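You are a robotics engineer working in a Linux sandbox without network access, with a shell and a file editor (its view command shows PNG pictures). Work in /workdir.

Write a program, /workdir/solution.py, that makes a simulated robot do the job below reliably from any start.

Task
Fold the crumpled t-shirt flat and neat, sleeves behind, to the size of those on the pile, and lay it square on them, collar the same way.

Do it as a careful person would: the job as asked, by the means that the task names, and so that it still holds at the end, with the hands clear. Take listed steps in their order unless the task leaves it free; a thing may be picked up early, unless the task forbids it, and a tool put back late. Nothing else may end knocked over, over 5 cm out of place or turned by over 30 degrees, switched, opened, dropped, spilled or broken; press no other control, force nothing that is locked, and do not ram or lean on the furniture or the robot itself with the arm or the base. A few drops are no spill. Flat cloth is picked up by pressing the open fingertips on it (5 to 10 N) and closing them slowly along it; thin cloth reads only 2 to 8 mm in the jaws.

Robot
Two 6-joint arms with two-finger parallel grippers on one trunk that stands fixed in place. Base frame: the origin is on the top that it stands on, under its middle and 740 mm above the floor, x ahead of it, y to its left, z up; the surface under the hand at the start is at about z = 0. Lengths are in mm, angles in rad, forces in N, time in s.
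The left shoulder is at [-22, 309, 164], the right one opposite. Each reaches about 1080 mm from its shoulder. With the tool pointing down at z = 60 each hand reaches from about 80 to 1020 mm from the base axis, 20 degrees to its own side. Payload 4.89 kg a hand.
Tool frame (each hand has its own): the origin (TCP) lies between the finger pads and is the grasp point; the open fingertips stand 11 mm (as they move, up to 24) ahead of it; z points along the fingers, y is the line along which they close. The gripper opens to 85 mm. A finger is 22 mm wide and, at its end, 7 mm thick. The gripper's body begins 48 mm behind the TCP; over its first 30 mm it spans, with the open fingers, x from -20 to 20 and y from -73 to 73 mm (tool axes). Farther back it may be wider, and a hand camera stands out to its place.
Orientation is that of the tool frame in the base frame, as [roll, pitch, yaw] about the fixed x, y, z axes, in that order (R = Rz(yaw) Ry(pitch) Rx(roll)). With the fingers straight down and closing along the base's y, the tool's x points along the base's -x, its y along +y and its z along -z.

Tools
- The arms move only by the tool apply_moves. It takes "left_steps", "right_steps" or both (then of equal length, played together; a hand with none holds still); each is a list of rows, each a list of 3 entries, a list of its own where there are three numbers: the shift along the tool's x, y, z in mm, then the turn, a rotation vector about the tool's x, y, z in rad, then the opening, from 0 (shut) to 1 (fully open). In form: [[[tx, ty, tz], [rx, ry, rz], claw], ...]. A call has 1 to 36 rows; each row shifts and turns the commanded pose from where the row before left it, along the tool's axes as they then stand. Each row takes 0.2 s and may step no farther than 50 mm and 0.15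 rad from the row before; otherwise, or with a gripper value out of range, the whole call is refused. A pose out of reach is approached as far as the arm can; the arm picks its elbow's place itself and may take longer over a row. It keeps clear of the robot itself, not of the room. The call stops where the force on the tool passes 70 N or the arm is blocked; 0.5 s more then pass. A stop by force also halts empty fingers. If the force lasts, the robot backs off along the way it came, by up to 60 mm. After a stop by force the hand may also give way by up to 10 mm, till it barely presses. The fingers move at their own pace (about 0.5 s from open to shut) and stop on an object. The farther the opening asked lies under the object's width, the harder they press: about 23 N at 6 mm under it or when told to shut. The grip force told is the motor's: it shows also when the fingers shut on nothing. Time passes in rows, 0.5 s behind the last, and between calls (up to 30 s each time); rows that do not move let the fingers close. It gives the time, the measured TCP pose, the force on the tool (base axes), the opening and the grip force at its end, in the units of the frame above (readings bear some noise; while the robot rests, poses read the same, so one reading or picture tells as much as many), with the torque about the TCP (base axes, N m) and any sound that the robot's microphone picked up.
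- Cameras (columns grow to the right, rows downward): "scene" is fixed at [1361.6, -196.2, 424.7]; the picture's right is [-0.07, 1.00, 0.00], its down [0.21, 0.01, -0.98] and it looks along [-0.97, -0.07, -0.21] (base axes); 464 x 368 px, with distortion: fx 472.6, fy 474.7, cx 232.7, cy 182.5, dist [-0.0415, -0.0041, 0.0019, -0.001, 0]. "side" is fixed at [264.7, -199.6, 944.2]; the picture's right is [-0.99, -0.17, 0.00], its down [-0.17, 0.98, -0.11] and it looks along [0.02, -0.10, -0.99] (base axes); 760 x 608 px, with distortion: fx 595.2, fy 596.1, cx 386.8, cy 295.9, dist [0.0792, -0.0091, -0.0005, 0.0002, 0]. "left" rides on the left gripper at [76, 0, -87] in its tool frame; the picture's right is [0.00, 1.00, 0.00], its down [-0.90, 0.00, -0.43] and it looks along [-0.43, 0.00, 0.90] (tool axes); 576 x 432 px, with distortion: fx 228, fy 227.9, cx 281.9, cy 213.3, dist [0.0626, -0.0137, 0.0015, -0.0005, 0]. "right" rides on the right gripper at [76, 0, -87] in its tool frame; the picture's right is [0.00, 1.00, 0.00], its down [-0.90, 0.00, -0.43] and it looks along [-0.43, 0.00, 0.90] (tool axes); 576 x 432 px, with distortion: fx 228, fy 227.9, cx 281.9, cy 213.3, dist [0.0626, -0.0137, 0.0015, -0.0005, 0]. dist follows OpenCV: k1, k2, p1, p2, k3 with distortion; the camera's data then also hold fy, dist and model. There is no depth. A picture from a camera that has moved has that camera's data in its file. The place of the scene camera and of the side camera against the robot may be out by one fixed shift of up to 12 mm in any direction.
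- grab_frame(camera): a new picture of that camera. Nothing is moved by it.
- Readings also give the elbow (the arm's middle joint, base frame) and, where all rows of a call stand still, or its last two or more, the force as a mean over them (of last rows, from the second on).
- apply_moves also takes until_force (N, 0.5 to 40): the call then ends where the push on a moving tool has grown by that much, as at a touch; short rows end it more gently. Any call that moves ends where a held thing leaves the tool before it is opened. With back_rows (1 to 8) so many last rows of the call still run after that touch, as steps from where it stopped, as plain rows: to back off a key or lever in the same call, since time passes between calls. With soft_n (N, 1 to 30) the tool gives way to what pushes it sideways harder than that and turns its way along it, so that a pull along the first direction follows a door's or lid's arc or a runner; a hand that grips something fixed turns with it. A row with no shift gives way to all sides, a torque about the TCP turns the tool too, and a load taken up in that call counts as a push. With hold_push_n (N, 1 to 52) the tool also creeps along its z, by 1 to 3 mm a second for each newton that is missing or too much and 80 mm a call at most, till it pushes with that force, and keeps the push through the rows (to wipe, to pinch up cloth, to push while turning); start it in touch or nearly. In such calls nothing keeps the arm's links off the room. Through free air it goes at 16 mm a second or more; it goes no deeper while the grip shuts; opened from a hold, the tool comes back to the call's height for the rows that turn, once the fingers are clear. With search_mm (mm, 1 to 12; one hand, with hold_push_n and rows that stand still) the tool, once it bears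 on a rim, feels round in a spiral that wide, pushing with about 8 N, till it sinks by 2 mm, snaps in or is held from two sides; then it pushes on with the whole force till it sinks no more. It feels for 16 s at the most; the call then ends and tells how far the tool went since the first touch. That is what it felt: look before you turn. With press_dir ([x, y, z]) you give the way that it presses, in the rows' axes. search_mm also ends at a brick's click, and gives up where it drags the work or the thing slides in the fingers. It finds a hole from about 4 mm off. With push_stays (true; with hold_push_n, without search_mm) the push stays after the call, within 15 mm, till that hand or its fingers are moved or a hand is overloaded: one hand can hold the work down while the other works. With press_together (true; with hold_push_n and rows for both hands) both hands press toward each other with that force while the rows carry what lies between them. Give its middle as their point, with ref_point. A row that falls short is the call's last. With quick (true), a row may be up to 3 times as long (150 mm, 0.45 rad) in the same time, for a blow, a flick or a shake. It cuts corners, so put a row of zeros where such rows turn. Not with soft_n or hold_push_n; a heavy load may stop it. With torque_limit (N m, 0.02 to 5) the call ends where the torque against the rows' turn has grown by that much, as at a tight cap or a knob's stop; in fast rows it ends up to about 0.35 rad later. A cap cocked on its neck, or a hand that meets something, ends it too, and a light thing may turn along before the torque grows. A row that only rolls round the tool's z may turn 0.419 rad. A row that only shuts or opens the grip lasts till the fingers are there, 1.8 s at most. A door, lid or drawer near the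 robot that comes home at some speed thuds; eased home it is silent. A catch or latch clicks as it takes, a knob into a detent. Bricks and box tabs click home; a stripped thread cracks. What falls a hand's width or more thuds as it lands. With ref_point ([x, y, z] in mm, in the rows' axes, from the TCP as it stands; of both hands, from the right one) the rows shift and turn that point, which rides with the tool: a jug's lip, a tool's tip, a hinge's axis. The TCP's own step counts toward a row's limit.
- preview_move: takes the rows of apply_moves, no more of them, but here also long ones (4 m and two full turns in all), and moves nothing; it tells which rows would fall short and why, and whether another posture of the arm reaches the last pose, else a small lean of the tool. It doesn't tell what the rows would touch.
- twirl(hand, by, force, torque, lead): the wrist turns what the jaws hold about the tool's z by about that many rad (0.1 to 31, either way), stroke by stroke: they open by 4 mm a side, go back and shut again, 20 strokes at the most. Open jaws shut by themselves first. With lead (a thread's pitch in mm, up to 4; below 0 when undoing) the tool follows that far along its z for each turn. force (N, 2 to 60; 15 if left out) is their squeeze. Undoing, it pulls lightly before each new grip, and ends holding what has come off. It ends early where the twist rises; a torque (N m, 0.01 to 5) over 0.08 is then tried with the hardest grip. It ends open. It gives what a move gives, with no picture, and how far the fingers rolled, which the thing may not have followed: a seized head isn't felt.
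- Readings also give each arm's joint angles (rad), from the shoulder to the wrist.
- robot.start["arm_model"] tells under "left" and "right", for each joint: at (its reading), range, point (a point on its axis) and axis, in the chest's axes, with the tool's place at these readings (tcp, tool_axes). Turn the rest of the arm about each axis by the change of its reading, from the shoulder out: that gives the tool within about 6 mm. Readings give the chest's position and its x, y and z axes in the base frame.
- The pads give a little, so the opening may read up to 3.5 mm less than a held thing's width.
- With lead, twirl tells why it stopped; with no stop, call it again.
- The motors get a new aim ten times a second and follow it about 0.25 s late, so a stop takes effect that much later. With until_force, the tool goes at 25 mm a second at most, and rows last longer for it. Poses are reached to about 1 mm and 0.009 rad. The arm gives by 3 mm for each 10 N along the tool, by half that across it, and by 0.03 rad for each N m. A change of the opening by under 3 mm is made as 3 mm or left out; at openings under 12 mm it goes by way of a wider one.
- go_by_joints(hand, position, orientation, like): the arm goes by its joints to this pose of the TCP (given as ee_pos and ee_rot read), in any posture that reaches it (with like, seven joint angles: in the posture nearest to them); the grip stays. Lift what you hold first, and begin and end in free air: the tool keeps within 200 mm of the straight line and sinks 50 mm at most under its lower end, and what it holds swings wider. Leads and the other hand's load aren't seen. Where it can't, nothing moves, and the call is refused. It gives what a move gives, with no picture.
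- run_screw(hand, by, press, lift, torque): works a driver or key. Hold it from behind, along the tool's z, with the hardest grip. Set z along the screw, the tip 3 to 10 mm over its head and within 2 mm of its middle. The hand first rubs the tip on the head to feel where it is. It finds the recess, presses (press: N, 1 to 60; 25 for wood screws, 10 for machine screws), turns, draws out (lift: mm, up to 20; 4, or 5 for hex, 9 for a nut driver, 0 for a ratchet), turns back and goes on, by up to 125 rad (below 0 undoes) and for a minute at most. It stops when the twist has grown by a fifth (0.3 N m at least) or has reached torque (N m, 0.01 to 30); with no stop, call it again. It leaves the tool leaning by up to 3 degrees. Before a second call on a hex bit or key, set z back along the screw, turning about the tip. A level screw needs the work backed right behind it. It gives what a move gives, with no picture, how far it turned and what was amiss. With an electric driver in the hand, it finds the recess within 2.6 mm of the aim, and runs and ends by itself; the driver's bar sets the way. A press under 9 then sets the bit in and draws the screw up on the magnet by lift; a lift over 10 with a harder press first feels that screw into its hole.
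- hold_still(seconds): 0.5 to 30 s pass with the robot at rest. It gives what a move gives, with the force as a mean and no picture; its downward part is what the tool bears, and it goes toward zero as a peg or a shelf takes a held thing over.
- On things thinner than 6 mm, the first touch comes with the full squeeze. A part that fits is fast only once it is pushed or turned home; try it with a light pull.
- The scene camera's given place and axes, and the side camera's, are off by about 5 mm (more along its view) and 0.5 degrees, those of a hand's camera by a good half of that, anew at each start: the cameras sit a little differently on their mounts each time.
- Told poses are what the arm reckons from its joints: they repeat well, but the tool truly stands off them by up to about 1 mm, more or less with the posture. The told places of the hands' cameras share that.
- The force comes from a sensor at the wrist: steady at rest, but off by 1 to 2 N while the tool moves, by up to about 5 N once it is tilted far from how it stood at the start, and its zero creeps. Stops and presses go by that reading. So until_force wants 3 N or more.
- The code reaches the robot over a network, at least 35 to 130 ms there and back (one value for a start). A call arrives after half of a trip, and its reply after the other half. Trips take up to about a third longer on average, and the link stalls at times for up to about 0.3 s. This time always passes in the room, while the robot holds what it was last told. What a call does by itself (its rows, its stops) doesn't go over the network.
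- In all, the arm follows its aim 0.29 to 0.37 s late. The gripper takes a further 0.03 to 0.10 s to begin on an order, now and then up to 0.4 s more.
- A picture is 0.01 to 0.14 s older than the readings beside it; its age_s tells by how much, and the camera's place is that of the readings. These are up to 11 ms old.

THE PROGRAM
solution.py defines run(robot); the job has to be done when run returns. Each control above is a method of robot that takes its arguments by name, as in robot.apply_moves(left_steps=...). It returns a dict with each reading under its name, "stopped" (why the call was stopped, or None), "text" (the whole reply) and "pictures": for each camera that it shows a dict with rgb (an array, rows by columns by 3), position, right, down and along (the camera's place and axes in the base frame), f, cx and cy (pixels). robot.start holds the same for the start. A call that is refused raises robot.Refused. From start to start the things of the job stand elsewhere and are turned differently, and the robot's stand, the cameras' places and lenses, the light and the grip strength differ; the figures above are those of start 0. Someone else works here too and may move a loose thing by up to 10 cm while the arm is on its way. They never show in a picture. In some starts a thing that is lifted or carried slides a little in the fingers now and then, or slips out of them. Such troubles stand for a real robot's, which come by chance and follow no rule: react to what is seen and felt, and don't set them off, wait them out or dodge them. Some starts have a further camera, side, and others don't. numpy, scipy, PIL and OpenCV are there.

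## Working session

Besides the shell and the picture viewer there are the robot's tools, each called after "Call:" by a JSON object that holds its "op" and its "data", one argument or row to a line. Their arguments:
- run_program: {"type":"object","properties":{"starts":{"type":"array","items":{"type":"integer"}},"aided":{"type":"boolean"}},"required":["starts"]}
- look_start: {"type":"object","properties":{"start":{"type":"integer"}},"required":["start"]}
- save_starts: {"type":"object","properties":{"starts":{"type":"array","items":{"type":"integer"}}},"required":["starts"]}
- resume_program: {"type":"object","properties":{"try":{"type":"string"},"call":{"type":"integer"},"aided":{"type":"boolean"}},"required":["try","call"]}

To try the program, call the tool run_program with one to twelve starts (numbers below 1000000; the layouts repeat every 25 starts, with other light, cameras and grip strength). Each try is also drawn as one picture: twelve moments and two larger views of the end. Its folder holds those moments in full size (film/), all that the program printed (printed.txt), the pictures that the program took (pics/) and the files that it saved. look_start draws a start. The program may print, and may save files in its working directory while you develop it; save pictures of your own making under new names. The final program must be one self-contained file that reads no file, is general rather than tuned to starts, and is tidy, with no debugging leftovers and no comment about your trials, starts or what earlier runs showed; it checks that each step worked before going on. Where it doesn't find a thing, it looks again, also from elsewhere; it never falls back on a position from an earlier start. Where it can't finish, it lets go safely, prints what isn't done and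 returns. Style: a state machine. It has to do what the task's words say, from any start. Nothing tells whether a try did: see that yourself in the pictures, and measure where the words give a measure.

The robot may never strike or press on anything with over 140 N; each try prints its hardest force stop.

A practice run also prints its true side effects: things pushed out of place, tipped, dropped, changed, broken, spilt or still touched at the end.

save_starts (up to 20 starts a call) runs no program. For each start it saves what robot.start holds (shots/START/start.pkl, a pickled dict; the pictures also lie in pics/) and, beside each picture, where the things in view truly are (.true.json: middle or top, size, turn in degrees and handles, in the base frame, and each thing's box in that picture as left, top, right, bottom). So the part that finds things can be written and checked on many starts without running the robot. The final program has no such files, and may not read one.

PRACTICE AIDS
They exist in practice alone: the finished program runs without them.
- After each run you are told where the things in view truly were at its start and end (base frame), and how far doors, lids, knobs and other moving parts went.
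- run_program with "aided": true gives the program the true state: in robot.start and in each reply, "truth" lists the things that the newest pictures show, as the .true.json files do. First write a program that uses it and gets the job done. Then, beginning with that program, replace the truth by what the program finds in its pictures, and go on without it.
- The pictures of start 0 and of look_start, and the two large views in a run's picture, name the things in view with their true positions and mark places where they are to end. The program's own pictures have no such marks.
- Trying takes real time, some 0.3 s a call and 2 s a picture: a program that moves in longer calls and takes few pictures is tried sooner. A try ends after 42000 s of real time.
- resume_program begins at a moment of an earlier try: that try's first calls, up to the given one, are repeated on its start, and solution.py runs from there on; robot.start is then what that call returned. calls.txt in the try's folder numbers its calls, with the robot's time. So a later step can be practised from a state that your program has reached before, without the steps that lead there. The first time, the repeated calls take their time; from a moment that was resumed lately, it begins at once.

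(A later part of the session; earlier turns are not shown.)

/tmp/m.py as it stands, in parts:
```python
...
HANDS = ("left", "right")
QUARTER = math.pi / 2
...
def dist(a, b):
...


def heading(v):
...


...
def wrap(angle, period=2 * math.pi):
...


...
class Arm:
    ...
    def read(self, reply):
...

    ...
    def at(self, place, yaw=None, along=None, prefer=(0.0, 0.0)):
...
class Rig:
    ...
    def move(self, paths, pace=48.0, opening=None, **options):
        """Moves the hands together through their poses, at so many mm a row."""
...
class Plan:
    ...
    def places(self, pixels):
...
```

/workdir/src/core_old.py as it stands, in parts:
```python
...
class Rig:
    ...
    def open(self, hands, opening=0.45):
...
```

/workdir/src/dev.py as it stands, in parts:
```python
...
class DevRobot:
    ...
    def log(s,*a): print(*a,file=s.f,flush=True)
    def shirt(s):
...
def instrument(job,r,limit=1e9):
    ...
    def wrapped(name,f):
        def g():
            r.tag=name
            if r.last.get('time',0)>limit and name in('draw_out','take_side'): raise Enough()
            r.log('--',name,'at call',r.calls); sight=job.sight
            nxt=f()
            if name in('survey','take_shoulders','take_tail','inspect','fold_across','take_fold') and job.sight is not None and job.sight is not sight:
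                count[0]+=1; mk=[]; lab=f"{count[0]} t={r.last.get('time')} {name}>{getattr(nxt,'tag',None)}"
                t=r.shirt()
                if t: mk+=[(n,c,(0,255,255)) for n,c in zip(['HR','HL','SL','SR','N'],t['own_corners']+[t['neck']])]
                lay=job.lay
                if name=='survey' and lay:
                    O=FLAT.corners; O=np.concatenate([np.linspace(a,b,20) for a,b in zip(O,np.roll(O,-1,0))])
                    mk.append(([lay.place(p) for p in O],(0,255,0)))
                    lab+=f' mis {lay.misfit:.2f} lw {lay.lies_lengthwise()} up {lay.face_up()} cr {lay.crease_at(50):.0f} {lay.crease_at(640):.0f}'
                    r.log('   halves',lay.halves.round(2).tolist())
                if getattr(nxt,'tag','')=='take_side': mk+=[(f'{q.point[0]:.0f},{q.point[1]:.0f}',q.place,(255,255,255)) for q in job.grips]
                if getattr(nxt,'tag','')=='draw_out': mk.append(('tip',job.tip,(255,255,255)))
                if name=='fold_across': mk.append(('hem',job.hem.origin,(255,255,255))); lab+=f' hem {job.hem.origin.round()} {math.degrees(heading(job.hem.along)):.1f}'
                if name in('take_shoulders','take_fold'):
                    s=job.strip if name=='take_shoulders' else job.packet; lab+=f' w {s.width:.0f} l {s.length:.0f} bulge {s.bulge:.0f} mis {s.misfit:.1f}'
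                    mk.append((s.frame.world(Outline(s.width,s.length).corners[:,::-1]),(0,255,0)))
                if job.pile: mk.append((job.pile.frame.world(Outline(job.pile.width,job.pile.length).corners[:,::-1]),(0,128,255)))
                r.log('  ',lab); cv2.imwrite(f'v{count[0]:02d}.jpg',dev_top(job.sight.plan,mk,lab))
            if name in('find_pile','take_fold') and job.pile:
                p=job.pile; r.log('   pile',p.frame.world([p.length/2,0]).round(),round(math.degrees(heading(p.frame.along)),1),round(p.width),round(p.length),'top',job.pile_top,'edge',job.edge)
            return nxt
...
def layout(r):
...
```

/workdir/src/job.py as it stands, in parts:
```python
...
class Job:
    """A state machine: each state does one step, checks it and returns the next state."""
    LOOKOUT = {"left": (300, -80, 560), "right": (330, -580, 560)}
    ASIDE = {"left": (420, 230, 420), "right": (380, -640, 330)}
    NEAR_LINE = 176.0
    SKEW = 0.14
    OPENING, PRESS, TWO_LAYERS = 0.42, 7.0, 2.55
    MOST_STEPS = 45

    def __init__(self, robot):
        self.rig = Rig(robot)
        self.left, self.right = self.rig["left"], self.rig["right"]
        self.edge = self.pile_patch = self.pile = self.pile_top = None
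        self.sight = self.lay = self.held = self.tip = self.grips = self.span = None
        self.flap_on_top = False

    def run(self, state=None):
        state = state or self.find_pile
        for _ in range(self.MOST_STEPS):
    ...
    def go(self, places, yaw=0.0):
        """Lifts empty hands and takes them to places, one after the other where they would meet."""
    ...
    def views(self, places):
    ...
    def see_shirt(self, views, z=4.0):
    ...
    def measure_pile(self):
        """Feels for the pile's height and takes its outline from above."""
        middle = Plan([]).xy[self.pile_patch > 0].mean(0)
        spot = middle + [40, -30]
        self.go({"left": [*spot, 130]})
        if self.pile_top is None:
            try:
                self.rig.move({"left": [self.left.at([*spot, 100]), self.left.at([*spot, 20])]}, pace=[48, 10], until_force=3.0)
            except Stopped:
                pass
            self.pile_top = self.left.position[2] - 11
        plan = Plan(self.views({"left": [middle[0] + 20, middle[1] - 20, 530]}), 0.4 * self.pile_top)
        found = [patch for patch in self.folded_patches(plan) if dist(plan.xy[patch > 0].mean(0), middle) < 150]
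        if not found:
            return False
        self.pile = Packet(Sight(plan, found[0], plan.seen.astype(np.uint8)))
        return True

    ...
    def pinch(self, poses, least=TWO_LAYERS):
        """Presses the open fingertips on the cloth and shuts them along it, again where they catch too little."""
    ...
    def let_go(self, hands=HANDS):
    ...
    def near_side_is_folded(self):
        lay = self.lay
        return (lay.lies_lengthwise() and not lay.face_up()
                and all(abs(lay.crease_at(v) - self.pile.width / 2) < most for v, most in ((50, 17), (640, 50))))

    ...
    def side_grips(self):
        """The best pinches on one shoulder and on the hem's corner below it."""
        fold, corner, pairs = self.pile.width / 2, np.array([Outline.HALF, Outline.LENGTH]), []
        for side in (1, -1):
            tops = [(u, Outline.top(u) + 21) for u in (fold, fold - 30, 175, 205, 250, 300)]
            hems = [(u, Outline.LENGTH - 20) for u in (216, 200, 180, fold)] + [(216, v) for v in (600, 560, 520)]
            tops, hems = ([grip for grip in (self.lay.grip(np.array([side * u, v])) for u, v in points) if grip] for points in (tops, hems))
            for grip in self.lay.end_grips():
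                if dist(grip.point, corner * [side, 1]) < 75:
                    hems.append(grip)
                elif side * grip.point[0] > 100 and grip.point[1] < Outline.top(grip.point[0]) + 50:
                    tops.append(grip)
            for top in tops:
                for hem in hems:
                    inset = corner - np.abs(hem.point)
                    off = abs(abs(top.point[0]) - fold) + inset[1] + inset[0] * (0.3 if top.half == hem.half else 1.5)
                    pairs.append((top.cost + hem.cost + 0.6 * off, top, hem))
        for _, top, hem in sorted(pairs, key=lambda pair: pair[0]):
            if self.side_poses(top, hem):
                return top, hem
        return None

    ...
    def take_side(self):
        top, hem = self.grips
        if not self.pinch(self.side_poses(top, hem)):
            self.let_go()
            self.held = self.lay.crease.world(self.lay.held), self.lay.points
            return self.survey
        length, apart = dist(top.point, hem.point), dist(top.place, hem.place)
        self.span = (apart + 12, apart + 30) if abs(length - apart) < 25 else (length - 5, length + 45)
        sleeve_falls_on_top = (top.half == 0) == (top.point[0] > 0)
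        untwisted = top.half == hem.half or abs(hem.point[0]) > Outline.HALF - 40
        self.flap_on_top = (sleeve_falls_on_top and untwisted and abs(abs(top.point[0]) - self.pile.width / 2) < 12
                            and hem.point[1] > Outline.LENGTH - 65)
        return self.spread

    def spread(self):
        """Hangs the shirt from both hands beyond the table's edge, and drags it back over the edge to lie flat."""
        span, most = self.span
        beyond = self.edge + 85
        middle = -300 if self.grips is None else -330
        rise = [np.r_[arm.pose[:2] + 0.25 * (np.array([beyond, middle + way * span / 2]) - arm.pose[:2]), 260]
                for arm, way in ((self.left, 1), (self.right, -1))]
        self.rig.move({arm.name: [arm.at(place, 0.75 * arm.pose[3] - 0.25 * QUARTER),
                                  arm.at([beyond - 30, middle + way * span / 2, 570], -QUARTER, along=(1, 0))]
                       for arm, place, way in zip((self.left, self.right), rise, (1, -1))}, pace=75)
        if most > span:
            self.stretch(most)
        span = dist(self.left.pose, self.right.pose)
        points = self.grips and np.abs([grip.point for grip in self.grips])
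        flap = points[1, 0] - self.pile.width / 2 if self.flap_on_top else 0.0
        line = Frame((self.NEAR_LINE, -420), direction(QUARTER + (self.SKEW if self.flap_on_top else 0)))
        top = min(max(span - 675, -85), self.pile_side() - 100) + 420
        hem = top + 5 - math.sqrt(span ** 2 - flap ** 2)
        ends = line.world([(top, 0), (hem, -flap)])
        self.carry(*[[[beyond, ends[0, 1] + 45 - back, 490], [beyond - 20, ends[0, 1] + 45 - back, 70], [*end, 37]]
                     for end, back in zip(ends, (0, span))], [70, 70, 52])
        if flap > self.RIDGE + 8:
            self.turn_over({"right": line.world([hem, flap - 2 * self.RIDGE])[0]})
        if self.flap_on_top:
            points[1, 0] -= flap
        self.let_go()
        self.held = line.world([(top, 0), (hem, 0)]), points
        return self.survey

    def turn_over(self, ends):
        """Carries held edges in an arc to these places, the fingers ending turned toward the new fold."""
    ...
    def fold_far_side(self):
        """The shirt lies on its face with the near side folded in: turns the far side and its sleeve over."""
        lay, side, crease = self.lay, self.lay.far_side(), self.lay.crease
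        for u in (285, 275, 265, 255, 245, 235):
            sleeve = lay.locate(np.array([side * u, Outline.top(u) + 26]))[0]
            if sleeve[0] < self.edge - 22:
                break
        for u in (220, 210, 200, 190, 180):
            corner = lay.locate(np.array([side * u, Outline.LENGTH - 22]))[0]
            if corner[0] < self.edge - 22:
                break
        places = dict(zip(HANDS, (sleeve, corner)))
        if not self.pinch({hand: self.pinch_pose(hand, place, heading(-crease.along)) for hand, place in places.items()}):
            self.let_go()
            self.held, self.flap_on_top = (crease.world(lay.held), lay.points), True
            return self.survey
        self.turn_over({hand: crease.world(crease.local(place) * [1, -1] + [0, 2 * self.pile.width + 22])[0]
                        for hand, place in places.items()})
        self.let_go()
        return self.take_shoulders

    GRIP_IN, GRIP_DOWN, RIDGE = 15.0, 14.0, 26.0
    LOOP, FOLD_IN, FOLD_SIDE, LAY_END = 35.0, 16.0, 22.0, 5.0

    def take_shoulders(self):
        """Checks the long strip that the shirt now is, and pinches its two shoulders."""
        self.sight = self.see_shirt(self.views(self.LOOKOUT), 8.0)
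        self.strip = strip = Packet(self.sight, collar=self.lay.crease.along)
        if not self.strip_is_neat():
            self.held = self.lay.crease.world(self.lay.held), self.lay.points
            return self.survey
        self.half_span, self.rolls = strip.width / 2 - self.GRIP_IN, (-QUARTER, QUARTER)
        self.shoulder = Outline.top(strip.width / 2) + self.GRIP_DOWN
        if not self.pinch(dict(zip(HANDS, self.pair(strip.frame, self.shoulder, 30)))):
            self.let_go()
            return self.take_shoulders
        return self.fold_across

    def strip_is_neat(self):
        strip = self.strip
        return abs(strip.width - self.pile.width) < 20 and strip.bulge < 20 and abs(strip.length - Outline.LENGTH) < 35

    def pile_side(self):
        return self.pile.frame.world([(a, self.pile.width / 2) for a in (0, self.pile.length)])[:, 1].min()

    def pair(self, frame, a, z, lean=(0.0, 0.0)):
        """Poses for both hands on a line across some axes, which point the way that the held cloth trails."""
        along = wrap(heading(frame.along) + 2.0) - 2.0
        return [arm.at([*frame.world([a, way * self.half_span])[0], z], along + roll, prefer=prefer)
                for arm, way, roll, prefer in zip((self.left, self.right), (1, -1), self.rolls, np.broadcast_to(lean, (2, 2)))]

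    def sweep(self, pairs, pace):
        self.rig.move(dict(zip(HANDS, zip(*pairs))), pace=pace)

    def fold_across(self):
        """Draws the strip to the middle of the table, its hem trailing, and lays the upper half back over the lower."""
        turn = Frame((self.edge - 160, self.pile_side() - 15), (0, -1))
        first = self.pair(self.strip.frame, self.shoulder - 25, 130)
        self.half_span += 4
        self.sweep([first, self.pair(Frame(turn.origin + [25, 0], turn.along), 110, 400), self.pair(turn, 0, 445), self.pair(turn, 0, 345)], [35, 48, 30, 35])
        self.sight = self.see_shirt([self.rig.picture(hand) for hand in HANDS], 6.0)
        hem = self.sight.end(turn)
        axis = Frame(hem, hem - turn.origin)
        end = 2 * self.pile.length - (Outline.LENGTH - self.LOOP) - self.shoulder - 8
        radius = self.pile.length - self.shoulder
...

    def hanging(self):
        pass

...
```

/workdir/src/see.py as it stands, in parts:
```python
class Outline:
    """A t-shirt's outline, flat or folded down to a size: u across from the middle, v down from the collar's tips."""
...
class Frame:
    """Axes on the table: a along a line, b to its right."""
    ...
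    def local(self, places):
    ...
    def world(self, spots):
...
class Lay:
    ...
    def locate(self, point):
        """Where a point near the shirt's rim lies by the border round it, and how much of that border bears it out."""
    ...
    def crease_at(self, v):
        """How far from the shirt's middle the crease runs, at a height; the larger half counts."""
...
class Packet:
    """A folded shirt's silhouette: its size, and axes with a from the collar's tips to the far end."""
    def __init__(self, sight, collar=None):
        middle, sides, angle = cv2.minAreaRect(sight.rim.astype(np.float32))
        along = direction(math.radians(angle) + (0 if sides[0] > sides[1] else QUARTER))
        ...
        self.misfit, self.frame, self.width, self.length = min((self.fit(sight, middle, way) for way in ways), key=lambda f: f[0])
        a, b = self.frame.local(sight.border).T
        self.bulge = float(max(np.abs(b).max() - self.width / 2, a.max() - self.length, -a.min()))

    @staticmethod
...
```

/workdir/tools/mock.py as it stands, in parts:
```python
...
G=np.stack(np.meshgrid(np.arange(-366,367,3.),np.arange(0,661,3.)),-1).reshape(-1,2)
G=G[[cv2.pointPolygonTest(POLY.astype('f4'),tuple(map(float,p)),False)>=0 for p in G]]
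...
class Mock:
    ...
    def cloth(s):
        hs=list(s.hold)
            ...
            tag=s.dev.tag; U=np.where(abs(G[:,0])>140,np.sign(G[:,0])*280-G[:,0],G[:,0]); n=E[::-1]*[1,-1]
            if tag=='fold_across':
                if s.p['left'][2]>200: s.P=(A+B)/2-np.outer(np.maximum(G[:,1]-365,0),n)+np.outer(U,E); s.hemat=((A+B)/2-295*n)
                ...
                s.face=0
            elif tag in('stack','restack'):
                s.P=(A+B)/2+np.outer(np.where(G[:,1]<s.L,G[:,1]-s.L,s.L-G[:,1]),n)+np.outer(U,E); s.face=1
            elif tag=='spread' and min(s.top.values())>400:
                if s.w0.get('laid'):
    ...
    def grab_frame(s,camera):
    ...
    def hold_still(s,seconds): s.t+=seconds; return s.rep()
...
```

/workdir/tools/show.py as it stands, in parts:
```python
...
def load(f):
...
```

View /workdir/view/a.png

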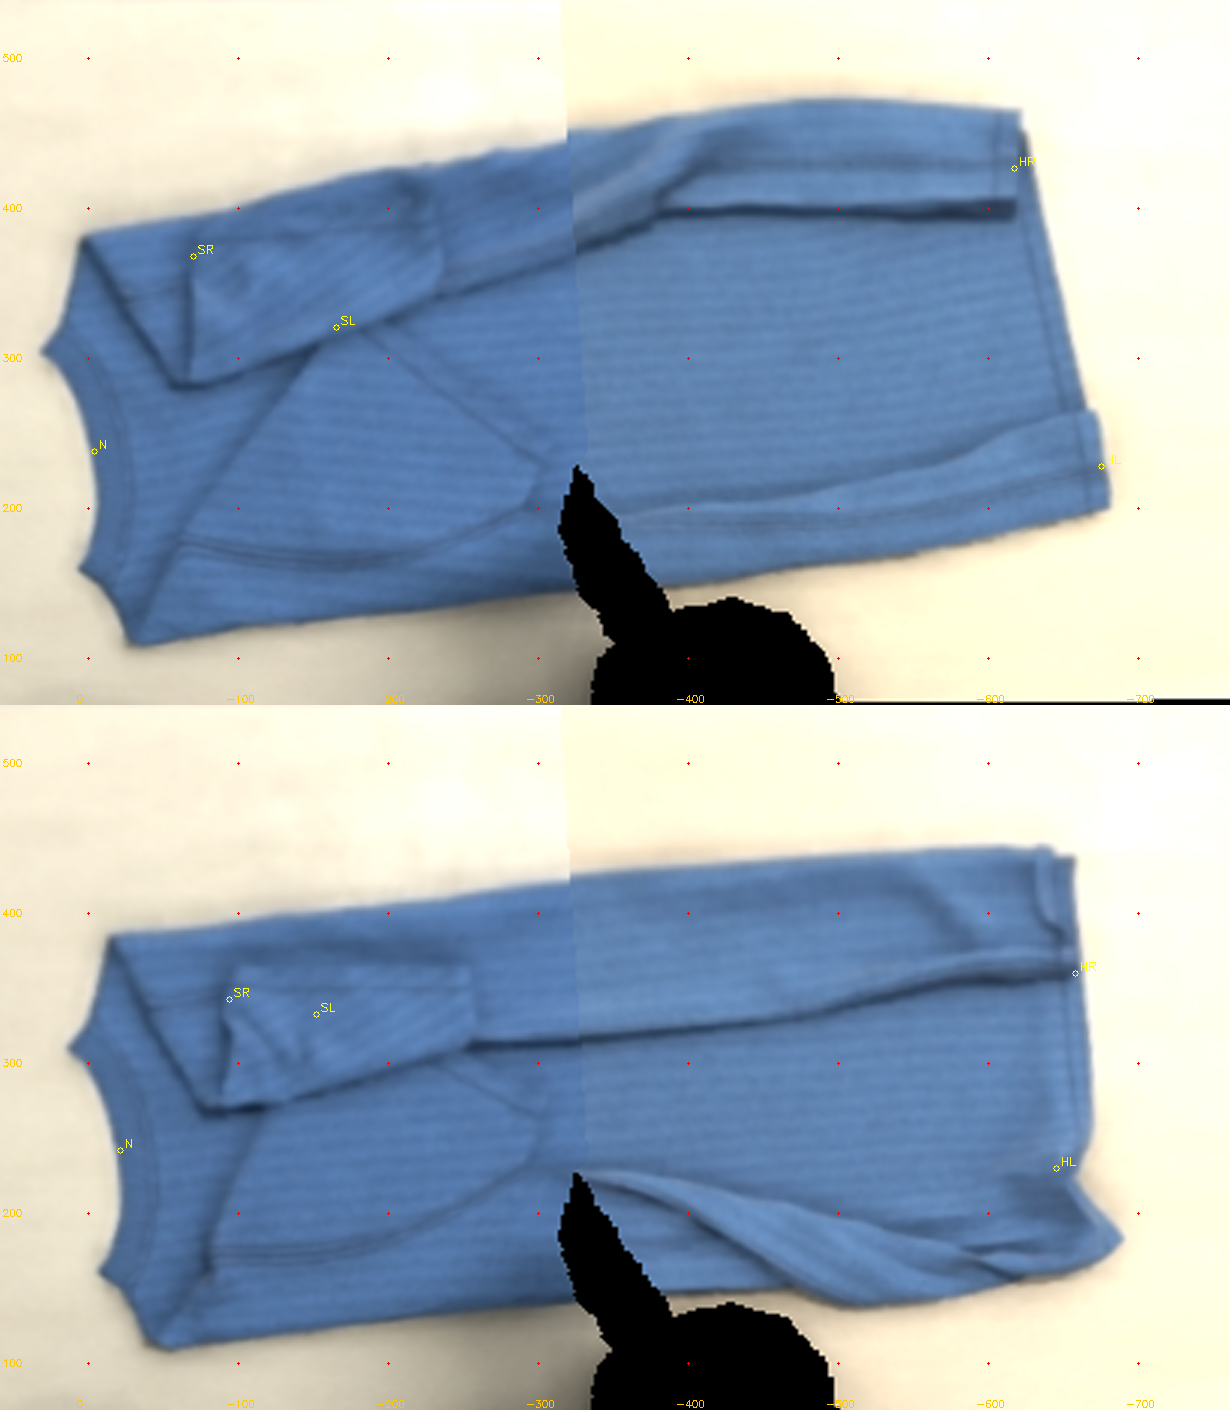

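```bash
cd /workdir; cp src/job.py src/job_T.py; python3 - <<'E'
import re
s=open('src/job.py').read()
def rep(a,b,n=1):
    global s
    assert s.count(a)>=1,a
    s=s.replace(a,b)
rep('''    NEAR_LINE = 176.0
    SKEW = 0.14
    OPENING, PRESS, TWO_LAYERS = 0.42, 7.0, 2.55
''','''    OPENING, PRESS, TWO_LAYERS = 0.42, 7.0, 2.55
    NEAR_LINE, SKEW, TAPER = 174.0, 0.15, 14.0
    GRIP_IN, GRIP_DOWN = 15.0, 21.0
    LOOP, DRAG_HEIGHT, TRAIL = 35.0, 445.0, 340.0
''')
rep('''        spot = middle + [40, -30]
        self.go({"left": [*spot, 130]})
        if self.pile_top is None:
            try:''','''        if self.pile_top is None:
            spot = middle + [40, -30]
            self.go({"left": [*spot, 130]})
            try:''')
rep('''all(abs(lay.crease_at(v) - self.pile.width / 2) < most for v, most in ((50, 17), (640, 50))))''','''all(abs(lay.crease_at(v) - self.pile.width / 2) < most for v, most in ((50, 20), (640, 48))))''')
rep('''        fold, corner, pairs = self.pile.width / 2, np.array''','''        fold, corner, pairs = self.pile.width / 2 + 5, np.array''')
rep('''abs(abs(top.point[0]) - self.pile.width / 2) < 12''','''abs(abs(top.point[0]) - self.pile.width / 2) < 15''')
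rep('''(length - 5, length + 45)''','''(length - 5, length + 58)''')
rep('''        if flap > self.RIDGE + 8:
            self.turn_over({"right": line.world([hem, flap - 2 * self.RIDGE])[0]})
        if self.flap_on_top:
            points[1, 0] -= flap
        self.let_go()
        self.held = line.world([(top, 0), (hem, 0)]), points
''','''        inward = self.TAPER if flap > 30 else 0.0
        if inward:
            self.turn_over({"right": line.world([top + 8 - math.sqrt(span ** 2 - (flap + 2 * inward) ** 2), flap + 2 * inward])[0]})
        if self.flap_on_top:
            points[1, 0] -= flap + inward
        self.let_go()
        self.held = line.world([(top, 0), (hem, inward)]), points
''')
rep('''        for u in (285, 275, 265, 255, 245, 235):
            sleeve = lay.locate(np.array([side * u, Outline.top(u) + 26]))[0]
            if sleeve[0] < self.edge - 22:
                break
        for u in (220, 210, 200, 190, 180):
            corner = lay.locate(np.array([side * u, Outline.LENGTH - 22]))[0]
            if corner[0] < self.edge - 22:
                break
''','''        for u in range(300, 230, -7):
            sleeve = lay.locate(np.array([side * u, Outline.top(u) + 26]))[0]
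            if sleeve[0] < self.edge - 18:
                break
        for u in range(220, 175, -7):
            corner = lay.locate(np.array([side * u, Outline.LENGTH - 22]))[0]
            if corner[0] < self.edge - 18:
                break
''')
rep('''        self.turn_over({hand: crease.world(crease.local(place) * [1, -1] + [0, 2 * self.pile.width + 22])[0]
                        for hand, place in places.items()})
''','''        self.turn_over({arm.name: crease.world(crease.local(arm.pose[:2]) * [1, -1] + [apart, 2 * width + 22])[0] for arm, apart, width
                        in ((self.left, 6, self.pile.width), (self.right, -8, self.pile.width - 1.5 * self.TAPER))})
''')
i=s.index('    GRIP_IN, GRIP_DOWN, RIDGE'); j=s.index('    def hanging(self):')
s=s[:i]+'''    def take_shoulders(self):
        """Checks the long strip that the shirt now is, and pinches its two shoulders."""
        self.sight = self.see_shirt(self.views(self.LOOKOUT), 8.0)
        self.strip = strip = Packet(self.sight, collar=self.lay.crease.along)
        if not self.strip_is_neat():
            self.held = self.lay.crease.world(self.lay.held), self.lay.points
            return self.survey
        self.measure_pile()
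        self.go(self.LOOKOUT)
        spots = [strip.shoulder(way, self.GRIP_IN) + [self.GRIP_DOWN, 0] for way in (1, -1)]
        near, far = strip.frame.world(spots)
        self.shoulders = Frame((near + far) / 2, (near - far)[::-1] * [-1, 1])
        self.half_span, self.below_collar = dist(near, far) / 2, float(np.mean(spots, axis=0)[0])
        if not self.pinch(dict(zip(HANDS, self.pair(self.shoulders, 0, 30)))):
            self.let_go()
            return self.take_shoulders
        return self.stack

    def strip_is_neat(self):
        strip = self.strip
        return abs(strip.width - self.pile.width + self.TAPER) < 25 and strip.bulge < 25 and abs(strip.length - Outline.LENGTH) < 35

    def pile_side(self):
        return self.pile.frame.world([(a, self.pile.width / 2) for a in (0, self.pile.length)])[:, 1].min()

    def pair(self, frame, a, z, lean=(0.0, 0.0)):
        """Poses for both hands on a line across some axes, which point the way that the held cloth trails."""
        along = wrap(heading(frame.along) + 2.0) - 2.0
        return [arm.at([*frame.world([a, way * self.half_span])[0], z], along + roll, prefer=prefer)
                for arm, way, roll, prefer in zip((self.left, self.right), (1, -1), (QUARTER, 3 * QUARTER), np.broadcast_to(lean, (2, 2)))]

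    def over_pile(self, a, height, lean=(0.0, 0.0)):
        """The pair of poses so far from the pile's collar end and so high over its top."""
        return self.pair(Frame(self.pile.frame.origin, -self.pile.frame.along), -a, self.pile_top + height, lean)

    def sweep(self, pairs, pace):
        self.rig.move(dict(zip(HANDS, zip(*pairs))), pace=pace)

    def stack(self):
        """Lifts the strip, drags its hem half onto the pile and lays the other half back over it, collar last."""
        length, start = self.pile.length, self.shoulders
        hang = Outline.LENGTH - self.below_collar + 35
        hem = 2 * length + self.LOOP - Outline.LENGTH
        first = self.pair(Frame(start.origin + [35, 10], start.along), 0, 150)
        self.half_span += 4
        upright = [(-0.3, 0.35), (0.0, 0.0)]
        self.sweep([first, self.pair(Frame(start.origin + [90, 20], start.along + [-0.15, 0]), 0, 380),
                    self.pair(Frame((370, self.pile_side() - 80), start.along - self.pile.frame.along), 0, self.pile_top + hang + 25),
                    self.over_pile(hem - 25, hang + 25, upright), self.over_pile(hem - 20, hang - 5, upright),
                    self.over_pile(hem + 70, hang - 50, upright), self.over_pile(hem + 225, hang - 125),
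                    self.over_pile(hem + self.TRAIL, self.DRAG_HEIGHT)], [45, 70, 60, 40, 25, 30, 35, 30])
        self.hanging()
        radius = length - self.below_collar - 6
        arc = [(t, radius * (1 - 0.08 * math.sin(2 * t))) for t in np.linspace(0, QUARTER, 7)]
        self.sweep([self.over_pile(length - r * math.sin(t), 38 + r * math.cos(t), (0, 0.2 * t / QUARTER)) for t, r in arc], 35)
        self.let_go()
        return self.inspect

'''+s[j:]
open('src/job.py','w').write(s)

s=open('src/see.py').read()
rep('''        a, b = self.frame.local(sight.border).T
        self.bulge = float(max(np.abs(b).max() - self.width / 2, a.max() - self.length, -a.min()))
''','''        self.border = self.frame.local(sight.border)
        a, b = self.border.T
        self.bulge = float(max(np.abs(b).max() - self.width / 2, a.max() - self.length, -a.min()))

    def shoulder(self, way, inset):
        """The spot on the shoulder's edge that lies so far in from one side."""
        a, b = self.border.T * np.array([[1], [way]])
        across = np.median(b[(b > 0) & (a > 50) & (a < 100)]) - inset
        top = a < 100
        nearest = np.argsort(np.abs(b[top] - across))[:7]
        return np.array([np.median(a[top][nearest]), way * across])
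''')
open('src/see.py','w').write(s)
E
grep -n "RIDGE\|rolls" src/job.py; cat runs/014_start12/printed.txt; python3 - <<'E'
import json,glob,pickle
p=pickle.load(open(glob.glob('/workdir/runs/013_start12/p012*')[0],'rb'))
print(json.dumps(p['state']['truth'],indent=0)[:2500].replace('\n',' '))
E
```

```text
[ { "name": "blue work t-shirt", "centre": [ 328.0, 309.0, 52.0 ], "corners": [ [ 480.0, 455.0, 45.0 ], [ 164.0, 438.0, 47.0 ], [ 184.0, 184.0, 74.0 ], [ 476.0, 153.0, 58.0 ] ], "top_z": 92.0, "own_corners": [ [ 206.0, 270.0, 41.0 ], [ 214.0, 438.0, 8.0 ], [ 298.0, 390.0, 47.0 ], [ 236.0, 251.0, 57.0 ] ], "lies_open": 0.28, "neck": [ 193.0, 318.0, 67.0 ] } ]
```

```bash
cd /workdir; python3 - <<'E'
s=open('tools/mock.py').read()
i=s.index("            if tag=='fold_across':"); j=s.index("            elif tag=='spread'")
s=s[:i]+"""            if tag in('stack','restack'):
                s.P=(A+B)/2+np.outer(np.where(G[:,1]<363,G[:,1],np.maximum(726-G[:,1],100))-61,n)+np.outer(U,E); s.face=1
"""+s[j:]
open('tools/mock.py','w').write(s)
s=open('src/dev.py').read()
s=s.replace("if name in('find_pile','take_fold') and job.pile:","if name in('find_pile','take_shoulders') and job.pile:")
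open('src/dev.py','w').write(s)
E
cat > src/e5.py <<'E'

def run(robot):
    r=DevRobot(robot); r.log(time.ctime()); r.limit=215
    job=Job(r); k=layout(r)
    job.TAPER=(14.,24.,6.)[k%3]; r.log('layout',k,'taper',job.TAPER)
    def hanging():
        for c in ('right','scene'): r.grab_frame(camera=c)
    job.hanging=hanging
    def inspect():
        x,y=job.pile.frame.world([job.pile.length/2,0])[0]
        job.go({"left": [x+20,y-20,530], "right": [420,-120,250]})
        r.hold_still(seconds=1.5)
        for c in ('left','right','scene'): r.grab_frame(camera=c)
        t=r.shirt(); r.log('FINAL',t)
    job.inspect=inspect
    job.strip_is_neat=lambda: job.strip.width<340
    instrument(job,r,limit=140)
    try: job.run()
    except (Enough,GiveUp) as e: r.log('END',repr(e))
    except Exception:
        import traceback; r.log(traceback.format_exc()); print('crash')
    r.log(time.ctime())
E
cat src/core.py src/see.py src/job.py src/dev.py src/e5.py > solution.py; python3 tools/mock.py 0 1 9; cut -c1-170 /tmp/mock0/log.txt
```

```text
  POLE 43 spread (20, 'left', [174.0, -5.0, 37.0])
  POLE 44 spread (20, 'left', [174.0, -5.0, 37.0])
  POLE 63 spread (20, 'left', [124.0, -89.0, 37.0])
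  POLE 65 spread (20, 'left', [124.0, -89.0, 37.0])
  POLE 66 spread (20, 'left', [124.0, -89.0, 37.0])
  POLE 83 spread (20, 'left', [124.0, -89.0, 37.0])
  POLE 85 spread (20, 'left', [124.0, -89.0, 37.0])
  POLE 86 spread (20, 'left', [124.0, -89.0, 37.0])
  POLE 110 take_shoulders (12, 'left', [117.0, -85.0, 42.0])
  POLE 113 take_shoulders (13, 'left', [117.0, -85.0, 30.0])
  POLE 121 stack (24, 'left', [129.0, -81.0, 70.0])
  ARMS 128 stack (33, 20, [217.0, 431.0, 104.0], [217.0, 158.0, 104.0])
  ARMS 129 stack (34, 0, [209.0, 431.0, 77.0], [209.0, 158.0, 77.0])
  ARMS 131 inspect (32, 0, [209.0, 431.0, 85.0], [209.0, 158.0, 85.0])
start 0 sim time 133
  POLE 43 spread (21, 'left', [174.0, 15.0, 37.0])
  POLE 44 spread (21, 'left', [174.0, 15.0, 37.0])
  POLE 80 spread (20, 'left', [124.0, -89.0, 37.0])
  POLE 82 spread (20, 'left', [124.0, -89.0, 37.0])
  POLE 83 spread (20, 'left', [124.0, -89.0, 37.0])
  POLE 106 take_shoulders (13, 'left', [118.0, -86.0, 42.0])
  POLE 110 take_shoulders (14, 'left', [118.0, -86.0, 30.0])
  ARMS 124 stack (29, 20, [215.0, 427.0, 104.0], [215.0, 161.0, 104.0])
  ARMS 125 stack (31, 0, [207.0, 427.0, 77.0], [207.0, 161.0, 77.0])
  ARMS 128 inspect (30, 0, [207.0, 427.0, 85.0], [207.0, 161.0, 85.0])
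start 1 sim time 129
  POLE 43 spread (19, 'left', [174.0, -3.0, 37.0])
  POLE 44 spread (19, 'left', [174.0, -3.0, 37.0])
  POLE 79 spread (20, 'left', [124.0, -89.0, 37.0])
  POLE 82 spread (20, 'left', [124.0, -89.0, 37.0])
  POLE 83 spread (20, 'left', [124.0, -89.0, 37.0])
  POLE 107 take_shoulders (12, 'left', [117.0, -85.0, 42.0])
  POLE 110 take_shoulders (13, 'left', [117.0, -85.0, 30.0])
  POLE 118 stack (24, 'left', [129.0, -82.0, 70.0])
start 9 sim time 130
Tue Dec 29 06:43:24 2026
layout 0 taper 14.0
-- find_pile at call 0
#1 [    0] t=1.6 find_pile n=4  L[300 -80 560] w85.0 F[0.0 0.0 0.0] R[330 -580 560] w85.0 F[0.0 0.0 0.0] 
#2 pic 1 left find_pile ([[194, -19, 5], [424, -19, 5], [489, -276, 5], [129, -276, 5], [309, -369, 5]], 0.3)
#3 pic 2 right find_pile ([[194, -19, 5], [424, -19, 5], [489, -276, 5], [129, -276, 5], [309, -369, 5]], 0.3)
#4 [    1] t=3.6 find_pile n=6  L[394 282 130] w85.0 F[0.0 0.0 0.0] R[330 -580 560] w85.0 F[0.0 0.0 0.0] 
#5 [    1] t=6.2 find_pile n=9  L[394 282 50] w85.0 F[0.0 0.0 0.0] R[330 -580 560] w85.0 F[0.0 0.0 0.0] STOP touch
#6 [    1] t=8.4 find_pile n=7  L[375 292 530] w85.0 F[0.0 0.0 0.0] R[330 -580 560] w85.0 F[0.0 0.0 0.0] 
#7 pic 3 left find_pile ([[194, -19, 5], [424, -19, 5], [489, -276, 5], [129, -276, 5], [309, -369, 5]], 0.3)
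   pile [[341. 294.]] 0.0 298 390 top 39.0 edge 553.0
-- survey at call 7
#8 [    1] t=10.2 survey n=5  L[300 -80 560] w85.0 F[0.0 0.0 0.0] R[330 -580 560] w85.0 F[0.0 0.0 0.0] 
#9 pic 4 left survey ([[194, -19, 5], [424, -19, 5], [489, -276, 5], [129, -276, 5], [309, -369, 5]], 0.3)
#10 pic 5 right survey ([[194, -19, 5], [424, -19, 5], [489, -276, 5], [129, -276, 5], [309, -369, 5]], 0.3)
   1 t=10.2 survey>draw_out
-- draw_out at call 10
#11 [    1] t=12.4 draw_out n=7  L[420 230 420] w85.0 F[0.0 0.0 0.0] R[222 -42 300] w85.0 F[0.0 0.0 0.0] 
#12 [    1] t=14.4 draw_out n=6  L[420 230 420] w85.0 F[0.0 0.0 0.0] R[222 -42 30] w35.7 F[0.0 0.0 0.0] 
#13 [    1] t=18.0 draw_out n=9 push L[420 230 420] w85.0 F[0.0 0.0 0.0] R[222 -42 30] w3.0 F[0.0 0.0 0.0] 
-- lay_rope at call 13
#14 [    1] t=21.2 lay_rope n=12  L[420 230 420] w85.0 F[0.0 0.0 0.0] R[410 -70 860] w3.0 F[0.0 0.0 0.0] 
#15 [    1] t=25.4 lay_rope n=17  L[420 230 420] w85.0 F[0.0 0.0 0.0] R[400 -760 130] w3.0 F[0.0 0.0 0.0] 
-- take_tail at call 15
#16 [    1] t=27.0 take_tail n=4  L[300 -80 560] w85.0 F[0.0 0.0 0.0] R[400 -760 130] w3.0 F[0.0 0.0 0.0] 
#17 pic 6 left take_tail ([[400, -855, 5], [329, -525, 5], [400, -251, 5], [512, -467, 5], [489, -315, 5]], 0.3)
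#18 [    2] t=29.6 take_tail n=9  L[416 -282 30] w35.7 F[0.0 0.0 0.0] R[400 -760 130] w3.0 F[0.0 0.0 0.0] 
#19 [    2] t=33.2 take_tail n=9 push L[416 -282 30] w3.0 F[-0.0 -0.0 -0.0] R[400 -760 130] w3.0 F[0.0 0.0 0.0] 
   2 t=33.2 take_tail>spread
-- spread at call 19
#20 [    2] t=36.0 spread n=10  L[608 -26 570] w3.0 F[-0.0 -0.0 -0.0] R[608 -574 570] w3.0 F[0.0 0.0 0.0] 
#21 [    2] t=37.0 spread n=1  L[608 -2 570] w3.0 F[-0.0 -0.0 -0.0] R[608 -598 570] w3.0 F[0.0 0.0 0.0] 
#22 [    2] t=38.0 spread n=1  L[608 22 570] w3.0 F[-0.0 -2.6 -0.0] R[608 -622 570] w3.0 F[0.0 2.6 0.0] 
#23 [    2] t=39.0 spread n=1  L[608 35 570] w3.0 F[-0.0 -6.5 -0.0] R[608 -635 570] w3.0 F[0.0 6.5 0.0] 
#24 [    2] t=43.4 spread n=18  L[174 -5 37] w3.0 F[-0.0 -5.7 -0.0] R[174 -670 37] w3.0 F[0.0 5.7 0.0] 
#25 [    2] t=44.4 spread n=1  L[174 -5 37] w35.7 F[0.0 0.0 0.0] R[174 -670 37] w35.7 F[0.0 0.0 0.0] 
-- survey at call 25
#26 [    2] t=47.2 survey n=10  L[300 -80 560] w35.7 F[0.0 0.0 0.0] R[330 -580 560] w35.7 F[0.0 0.0 0.0] 
#27 pic 7 left survey ([[159, -735, 5], [465, -409, 5], [227, 13, 5], [580, -494, 5], [443, -121, 5]], 0.3)
#28 pic 8 right survey ([[159, -735, 5], [465, -409, 5], [227, 13, 5], [580, -494, 5], [443, -121, 5]], 0.3)
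   halves [[0.78, 52.0, 378.0], [0.78, 52.0, 378.0]]
   3 t=47.2 survey>take_side mis 0.06 lw False up False cr 375 206
-- take_side at call 28
#29 [    3] t=50.6 take_side n=13  L[518 -262 30] w35.7 F[0.0 0.0 0.0] R[162 -670 30] w35.7 F[0.0 0.0 0.0] 
#30 [    3] t=54.2 take_side n=9 push L[518 -262 30] w3.0 F[-0.0 -0.0 -0.0] R[162 -670 30] w3.0 F[0.0 0.0 0.0] 
-- spread at call 30
#31 [    3] t=57.2 spread n=11  L[608 -53 570] w3.0 F[0.0 -1.9 -0.0] R[608 -607 570] w3.0 F[-0.0 1.9 0.0] 
#32 [    3] t=58.2 spread n=1  L[608 -44 570] w3.0 F[0.0 -4.6 -0.0] R[608 -616 570] w3.0 F[-0.0 4.6 0.0] 
#33 [    3] t=62.8 spread n=19  L[124 -89 37] w3.0 F[0.4 -3.8 -0.0] R[176 -653 37] w3.0 F[-0.4 3.8 0.0] 
#34 [    3] t=65.0 spread n=7  L[124 -89 37] w3.0 F[0.9 -3.3 -0.0] R[268 -634 38] w3.0 F[-0.9 3.3 0.0] 
#35 [    3] t=66.0 spread n=1  L[124 -89 37] w35.7 F[0.0 0.0 0.0] R[268 -634 38] w35.7 F[0.0 0.0 0.0] 
-- survey at call 35
#36 [    3] t=69.0 survey n=11  L[300 -80 560] w35.7 F[0.0 0.0 0.0] R[330 -580 560] w35.7 F[0.0 0.0 0.0] 
#37 pic 9 left survey ([[218, -678, 5], [547, -635, 5], [619, -155, 5], [316, -203, 5], [242, -31, 5]], 0.3)
#38 pic 10 right survey ([[218, -678, 5], [547, -635, 5], [619, -155, 5], [316, -203, 5], [242, -31, 5]], 0.3)
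   halves [[0.05, 129.0, 346.0], [0.05, 129.0, 346.0]]
   4 t=69.0 survey>take_side mis 0.05 lw True up True cr 144 114
-- take_side at call 38
#39 [    4] t=71.8 take_side n=10  L[400 -61 30] w35.7 F[0.0 0.0 0.0] R[529 -621 30] w35.7 F[0.0 0.0 0.0] 
#40 [    4] t=75.4 take_side n=9 push L[400 -61 30] w3.0 F[0.7 -3.1 -0.0] R[529 -621 30] w3.0 F[-0.7 3.1 0.0] 
-- spread at call 40
#41 [    4] t=78.0 spread n=9  L[608 -37 570] w3.0 F[0.0 -4.9 -0.0] R[608 -623 570] w3.0 F[-0.0 4.9 0.0] 
#42 [    4] t=82.6 spread n=19  L[124 -89 37] w3.0 F[0.1 -4.2 -0.0] R[144 -670 37] w3.0 F[-0.1 4.2 0.0] 
#43 [    4] t=85.4 spread n=10  L[124 -89 37] w3.0 F[1.2 -3.6 -0.0] R[303 -638 38] w3.0 F[-1.2 3.6 0.0] 
#44 [    4] t=86.4 spread n=1  L[124 -89 37] w35.7 F[0.0 0.0 0.0] R[303 -638 38] w35.7 F[0.0 0.0 0.0] 
-- survey at call 44
#45 [    4] t=89.4 survey n=11  L[300 -80 560] w35.7 F[0.0 0.0 0.0] R[330 -580 560] w35.7 F[0.0 0.0 0.0] 
#46 pic 11 left survey ([[560, -623, 5], [267, -662, 5], [296, -228, 5], [623, -141, 5], [243, -25, 5]], 0.3)
#47 pic 12 right survey ([[560, -623, 5], [267, -662, 5], [296, -228, 5], [623, -141, 5], [243, -25, 5]], 0.3)
   halves [[0.03, 138.0, 355.0], [0.03, 138.0, 355.0]]
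   5 t=89.4 survey>fold_far_side mis 0.05 lw True up False cr 148 129
-- fold_far_side at call 47
#48 [    5] t=92.2 fold_far_side n=10  L[535 -113 30] w35.7 F[0.0 0.0 0.0] R[532 -607 30] w35.7 F[0.0 0.0 0.0] 
#49 [    5] t=95.8 fold_far_side n=9 push L[535 -113 30] w3.0 F[-0.0 -2.9 -0.0] R[532 -607 30] w3.0 F[0.0 2.9 0.0] 
#50 [    5] t=98.8 fold_far_side n=11  L[308 -148 38] w3.0 F[1.1 -4.0 -0.0] R[441 -631 38] w3.0 F[-1.1 4.0 0.0] 
#51 [    5] t=99.8 fold_far_side n=1  L[308 -148 38] w35.7 F[0.0 0.0 0.0] R[441 -631 38] w35.7 F[0.0 0.0 0.0] 
-- take_shoulders at call 51
#52 [    5] t=102.4 take_shoulders n=9  L[300 -80 560] w35.7 F[0.0 0.0 0.0] R[330 -580 560] w35.7 F[0.0 0.0 0.0] 
#53 pic 13 left take_shoulders ([[396, -646, 5], [267, -662, 5], [296, -228, 5], [203, -200, 5], [243, -25, 5]], 0.3)
#54 pic 14 right take_shoulders ([[396, -646, 5], [267, -662, 5], [296, -228, 5], [203, -200, 5], [243, -25, 5]], 0.3)
#55 [    5] t=104.0 take_shoulders n=4  L[373 287 530] w35.7 F[0.0 0.0 0.0] R[330 -580 560] w35.7 F[0.0 0.0 0.0] 
#56 pic 15 left take_shoulders ([[396, -646, 5], [267, -662, 5], [296, -228, 5], [203, -200, 5], [243, -25, 5]], 0.3)
#57 [    6] t=105.6 take_shoulders n=4  L[300 -80 560] w35.7 F[0.0 0.0 0.0] R[330 -580 560] w35.7 F[0.0 0.0 0.0] 
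#58 [    6] t=109.8 take_shoulders n=17  L[117 -85 30] w35.7 F[0.0 0.0 0.0] R[379 -45 30] w35.7 F[0.0 0.0 0.0] 
#59 [    6] t=113.4 take_shoulders n=9 push L[117 -85 30] w3.0 F[3.1 0.5 -0.0] R[379 -45 30] w3.0 F[-3.1 -0.5 0.0] 
   6 t=113.4 take_shoulders>stack w 286 l 656 bulge 6 mis 2.4
   pile [[341. 294.]] -0.0 298 390 top 39.0 edge 553.0
-- stack at call 59
#60 [    6] t=121.4 stack n=36  L[618 430 498] w3.0 F[-0.0 -4.3 -0.0] R[618 158 498] w3.0 F[0.0 4.3 0.0] 
#61 [    6] t=122.4 stack n=1  L[641 430 484] w3.0 F[-0.0 -4.3 -0.0] R[641 158 484] w3.0 F[0.0 4.3 0.0] 
#62 pic 16 right stack ([[680, 245, 5], [680, 343, 5], [766, 214, 5], [766, 374, 5], [598, 294, 5]], 0.3)
#63 pic 17 scene stack ([[680, 245, 5], [680, 343, 5], [766, 214, 5], [766, 374, 5], [598, 294, 5]], 0.3)
#64 [    6] t=127.6 stack n=22  L[209 431 77] w3.0 F[-0.0 -4.3 -0.0] R[209 158 77] w3.0 F[0.0 4.3 0.0] 
#65 [    6] t=128.6 stack n=1  L[209 431 77] w35.7 F[0.0 0.0 0.0] R[209 158 77] w35.7 F[0.0 0.0 0.0] 
-- inspect at call 65
#66 [    6] t=131.4 inspect n=10  L[361 274 530] w35.7 F[0.0 0.0 0.0] R[420 -120 250] w35.7 F[0.0 0.0 0.0] 
#68 pic 18 left inspect ([[248, 245, 5], [248, 343, 5], [334, 214, 5], [334, 374, 5], [166, 294, 5]], 0.3)
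#69 pic 19 right inspect ([[248, 245, 5], [248, 343, 5], [334, 214, 5], [334, 374, 5], [166, 294, 5]], 0.3)
#70 pic 20 scene inspect ([[248, 245, 5], [248, 343, 5], [334, 214, 5], [334, 374, 5], [166, 294, 5]], 0.3)
FINAL {'name': 'blue work t-shirt', 'centre': [309.0, -197.0, 16.0], 'corners': [[504.0, -195.0, 24.0], [330.0, 41.0, 23.0], [157.0, -327.0, 41.0], [392.0, -402.0, 30.0]]
Tue Dec 29 06:43:31 2026
```

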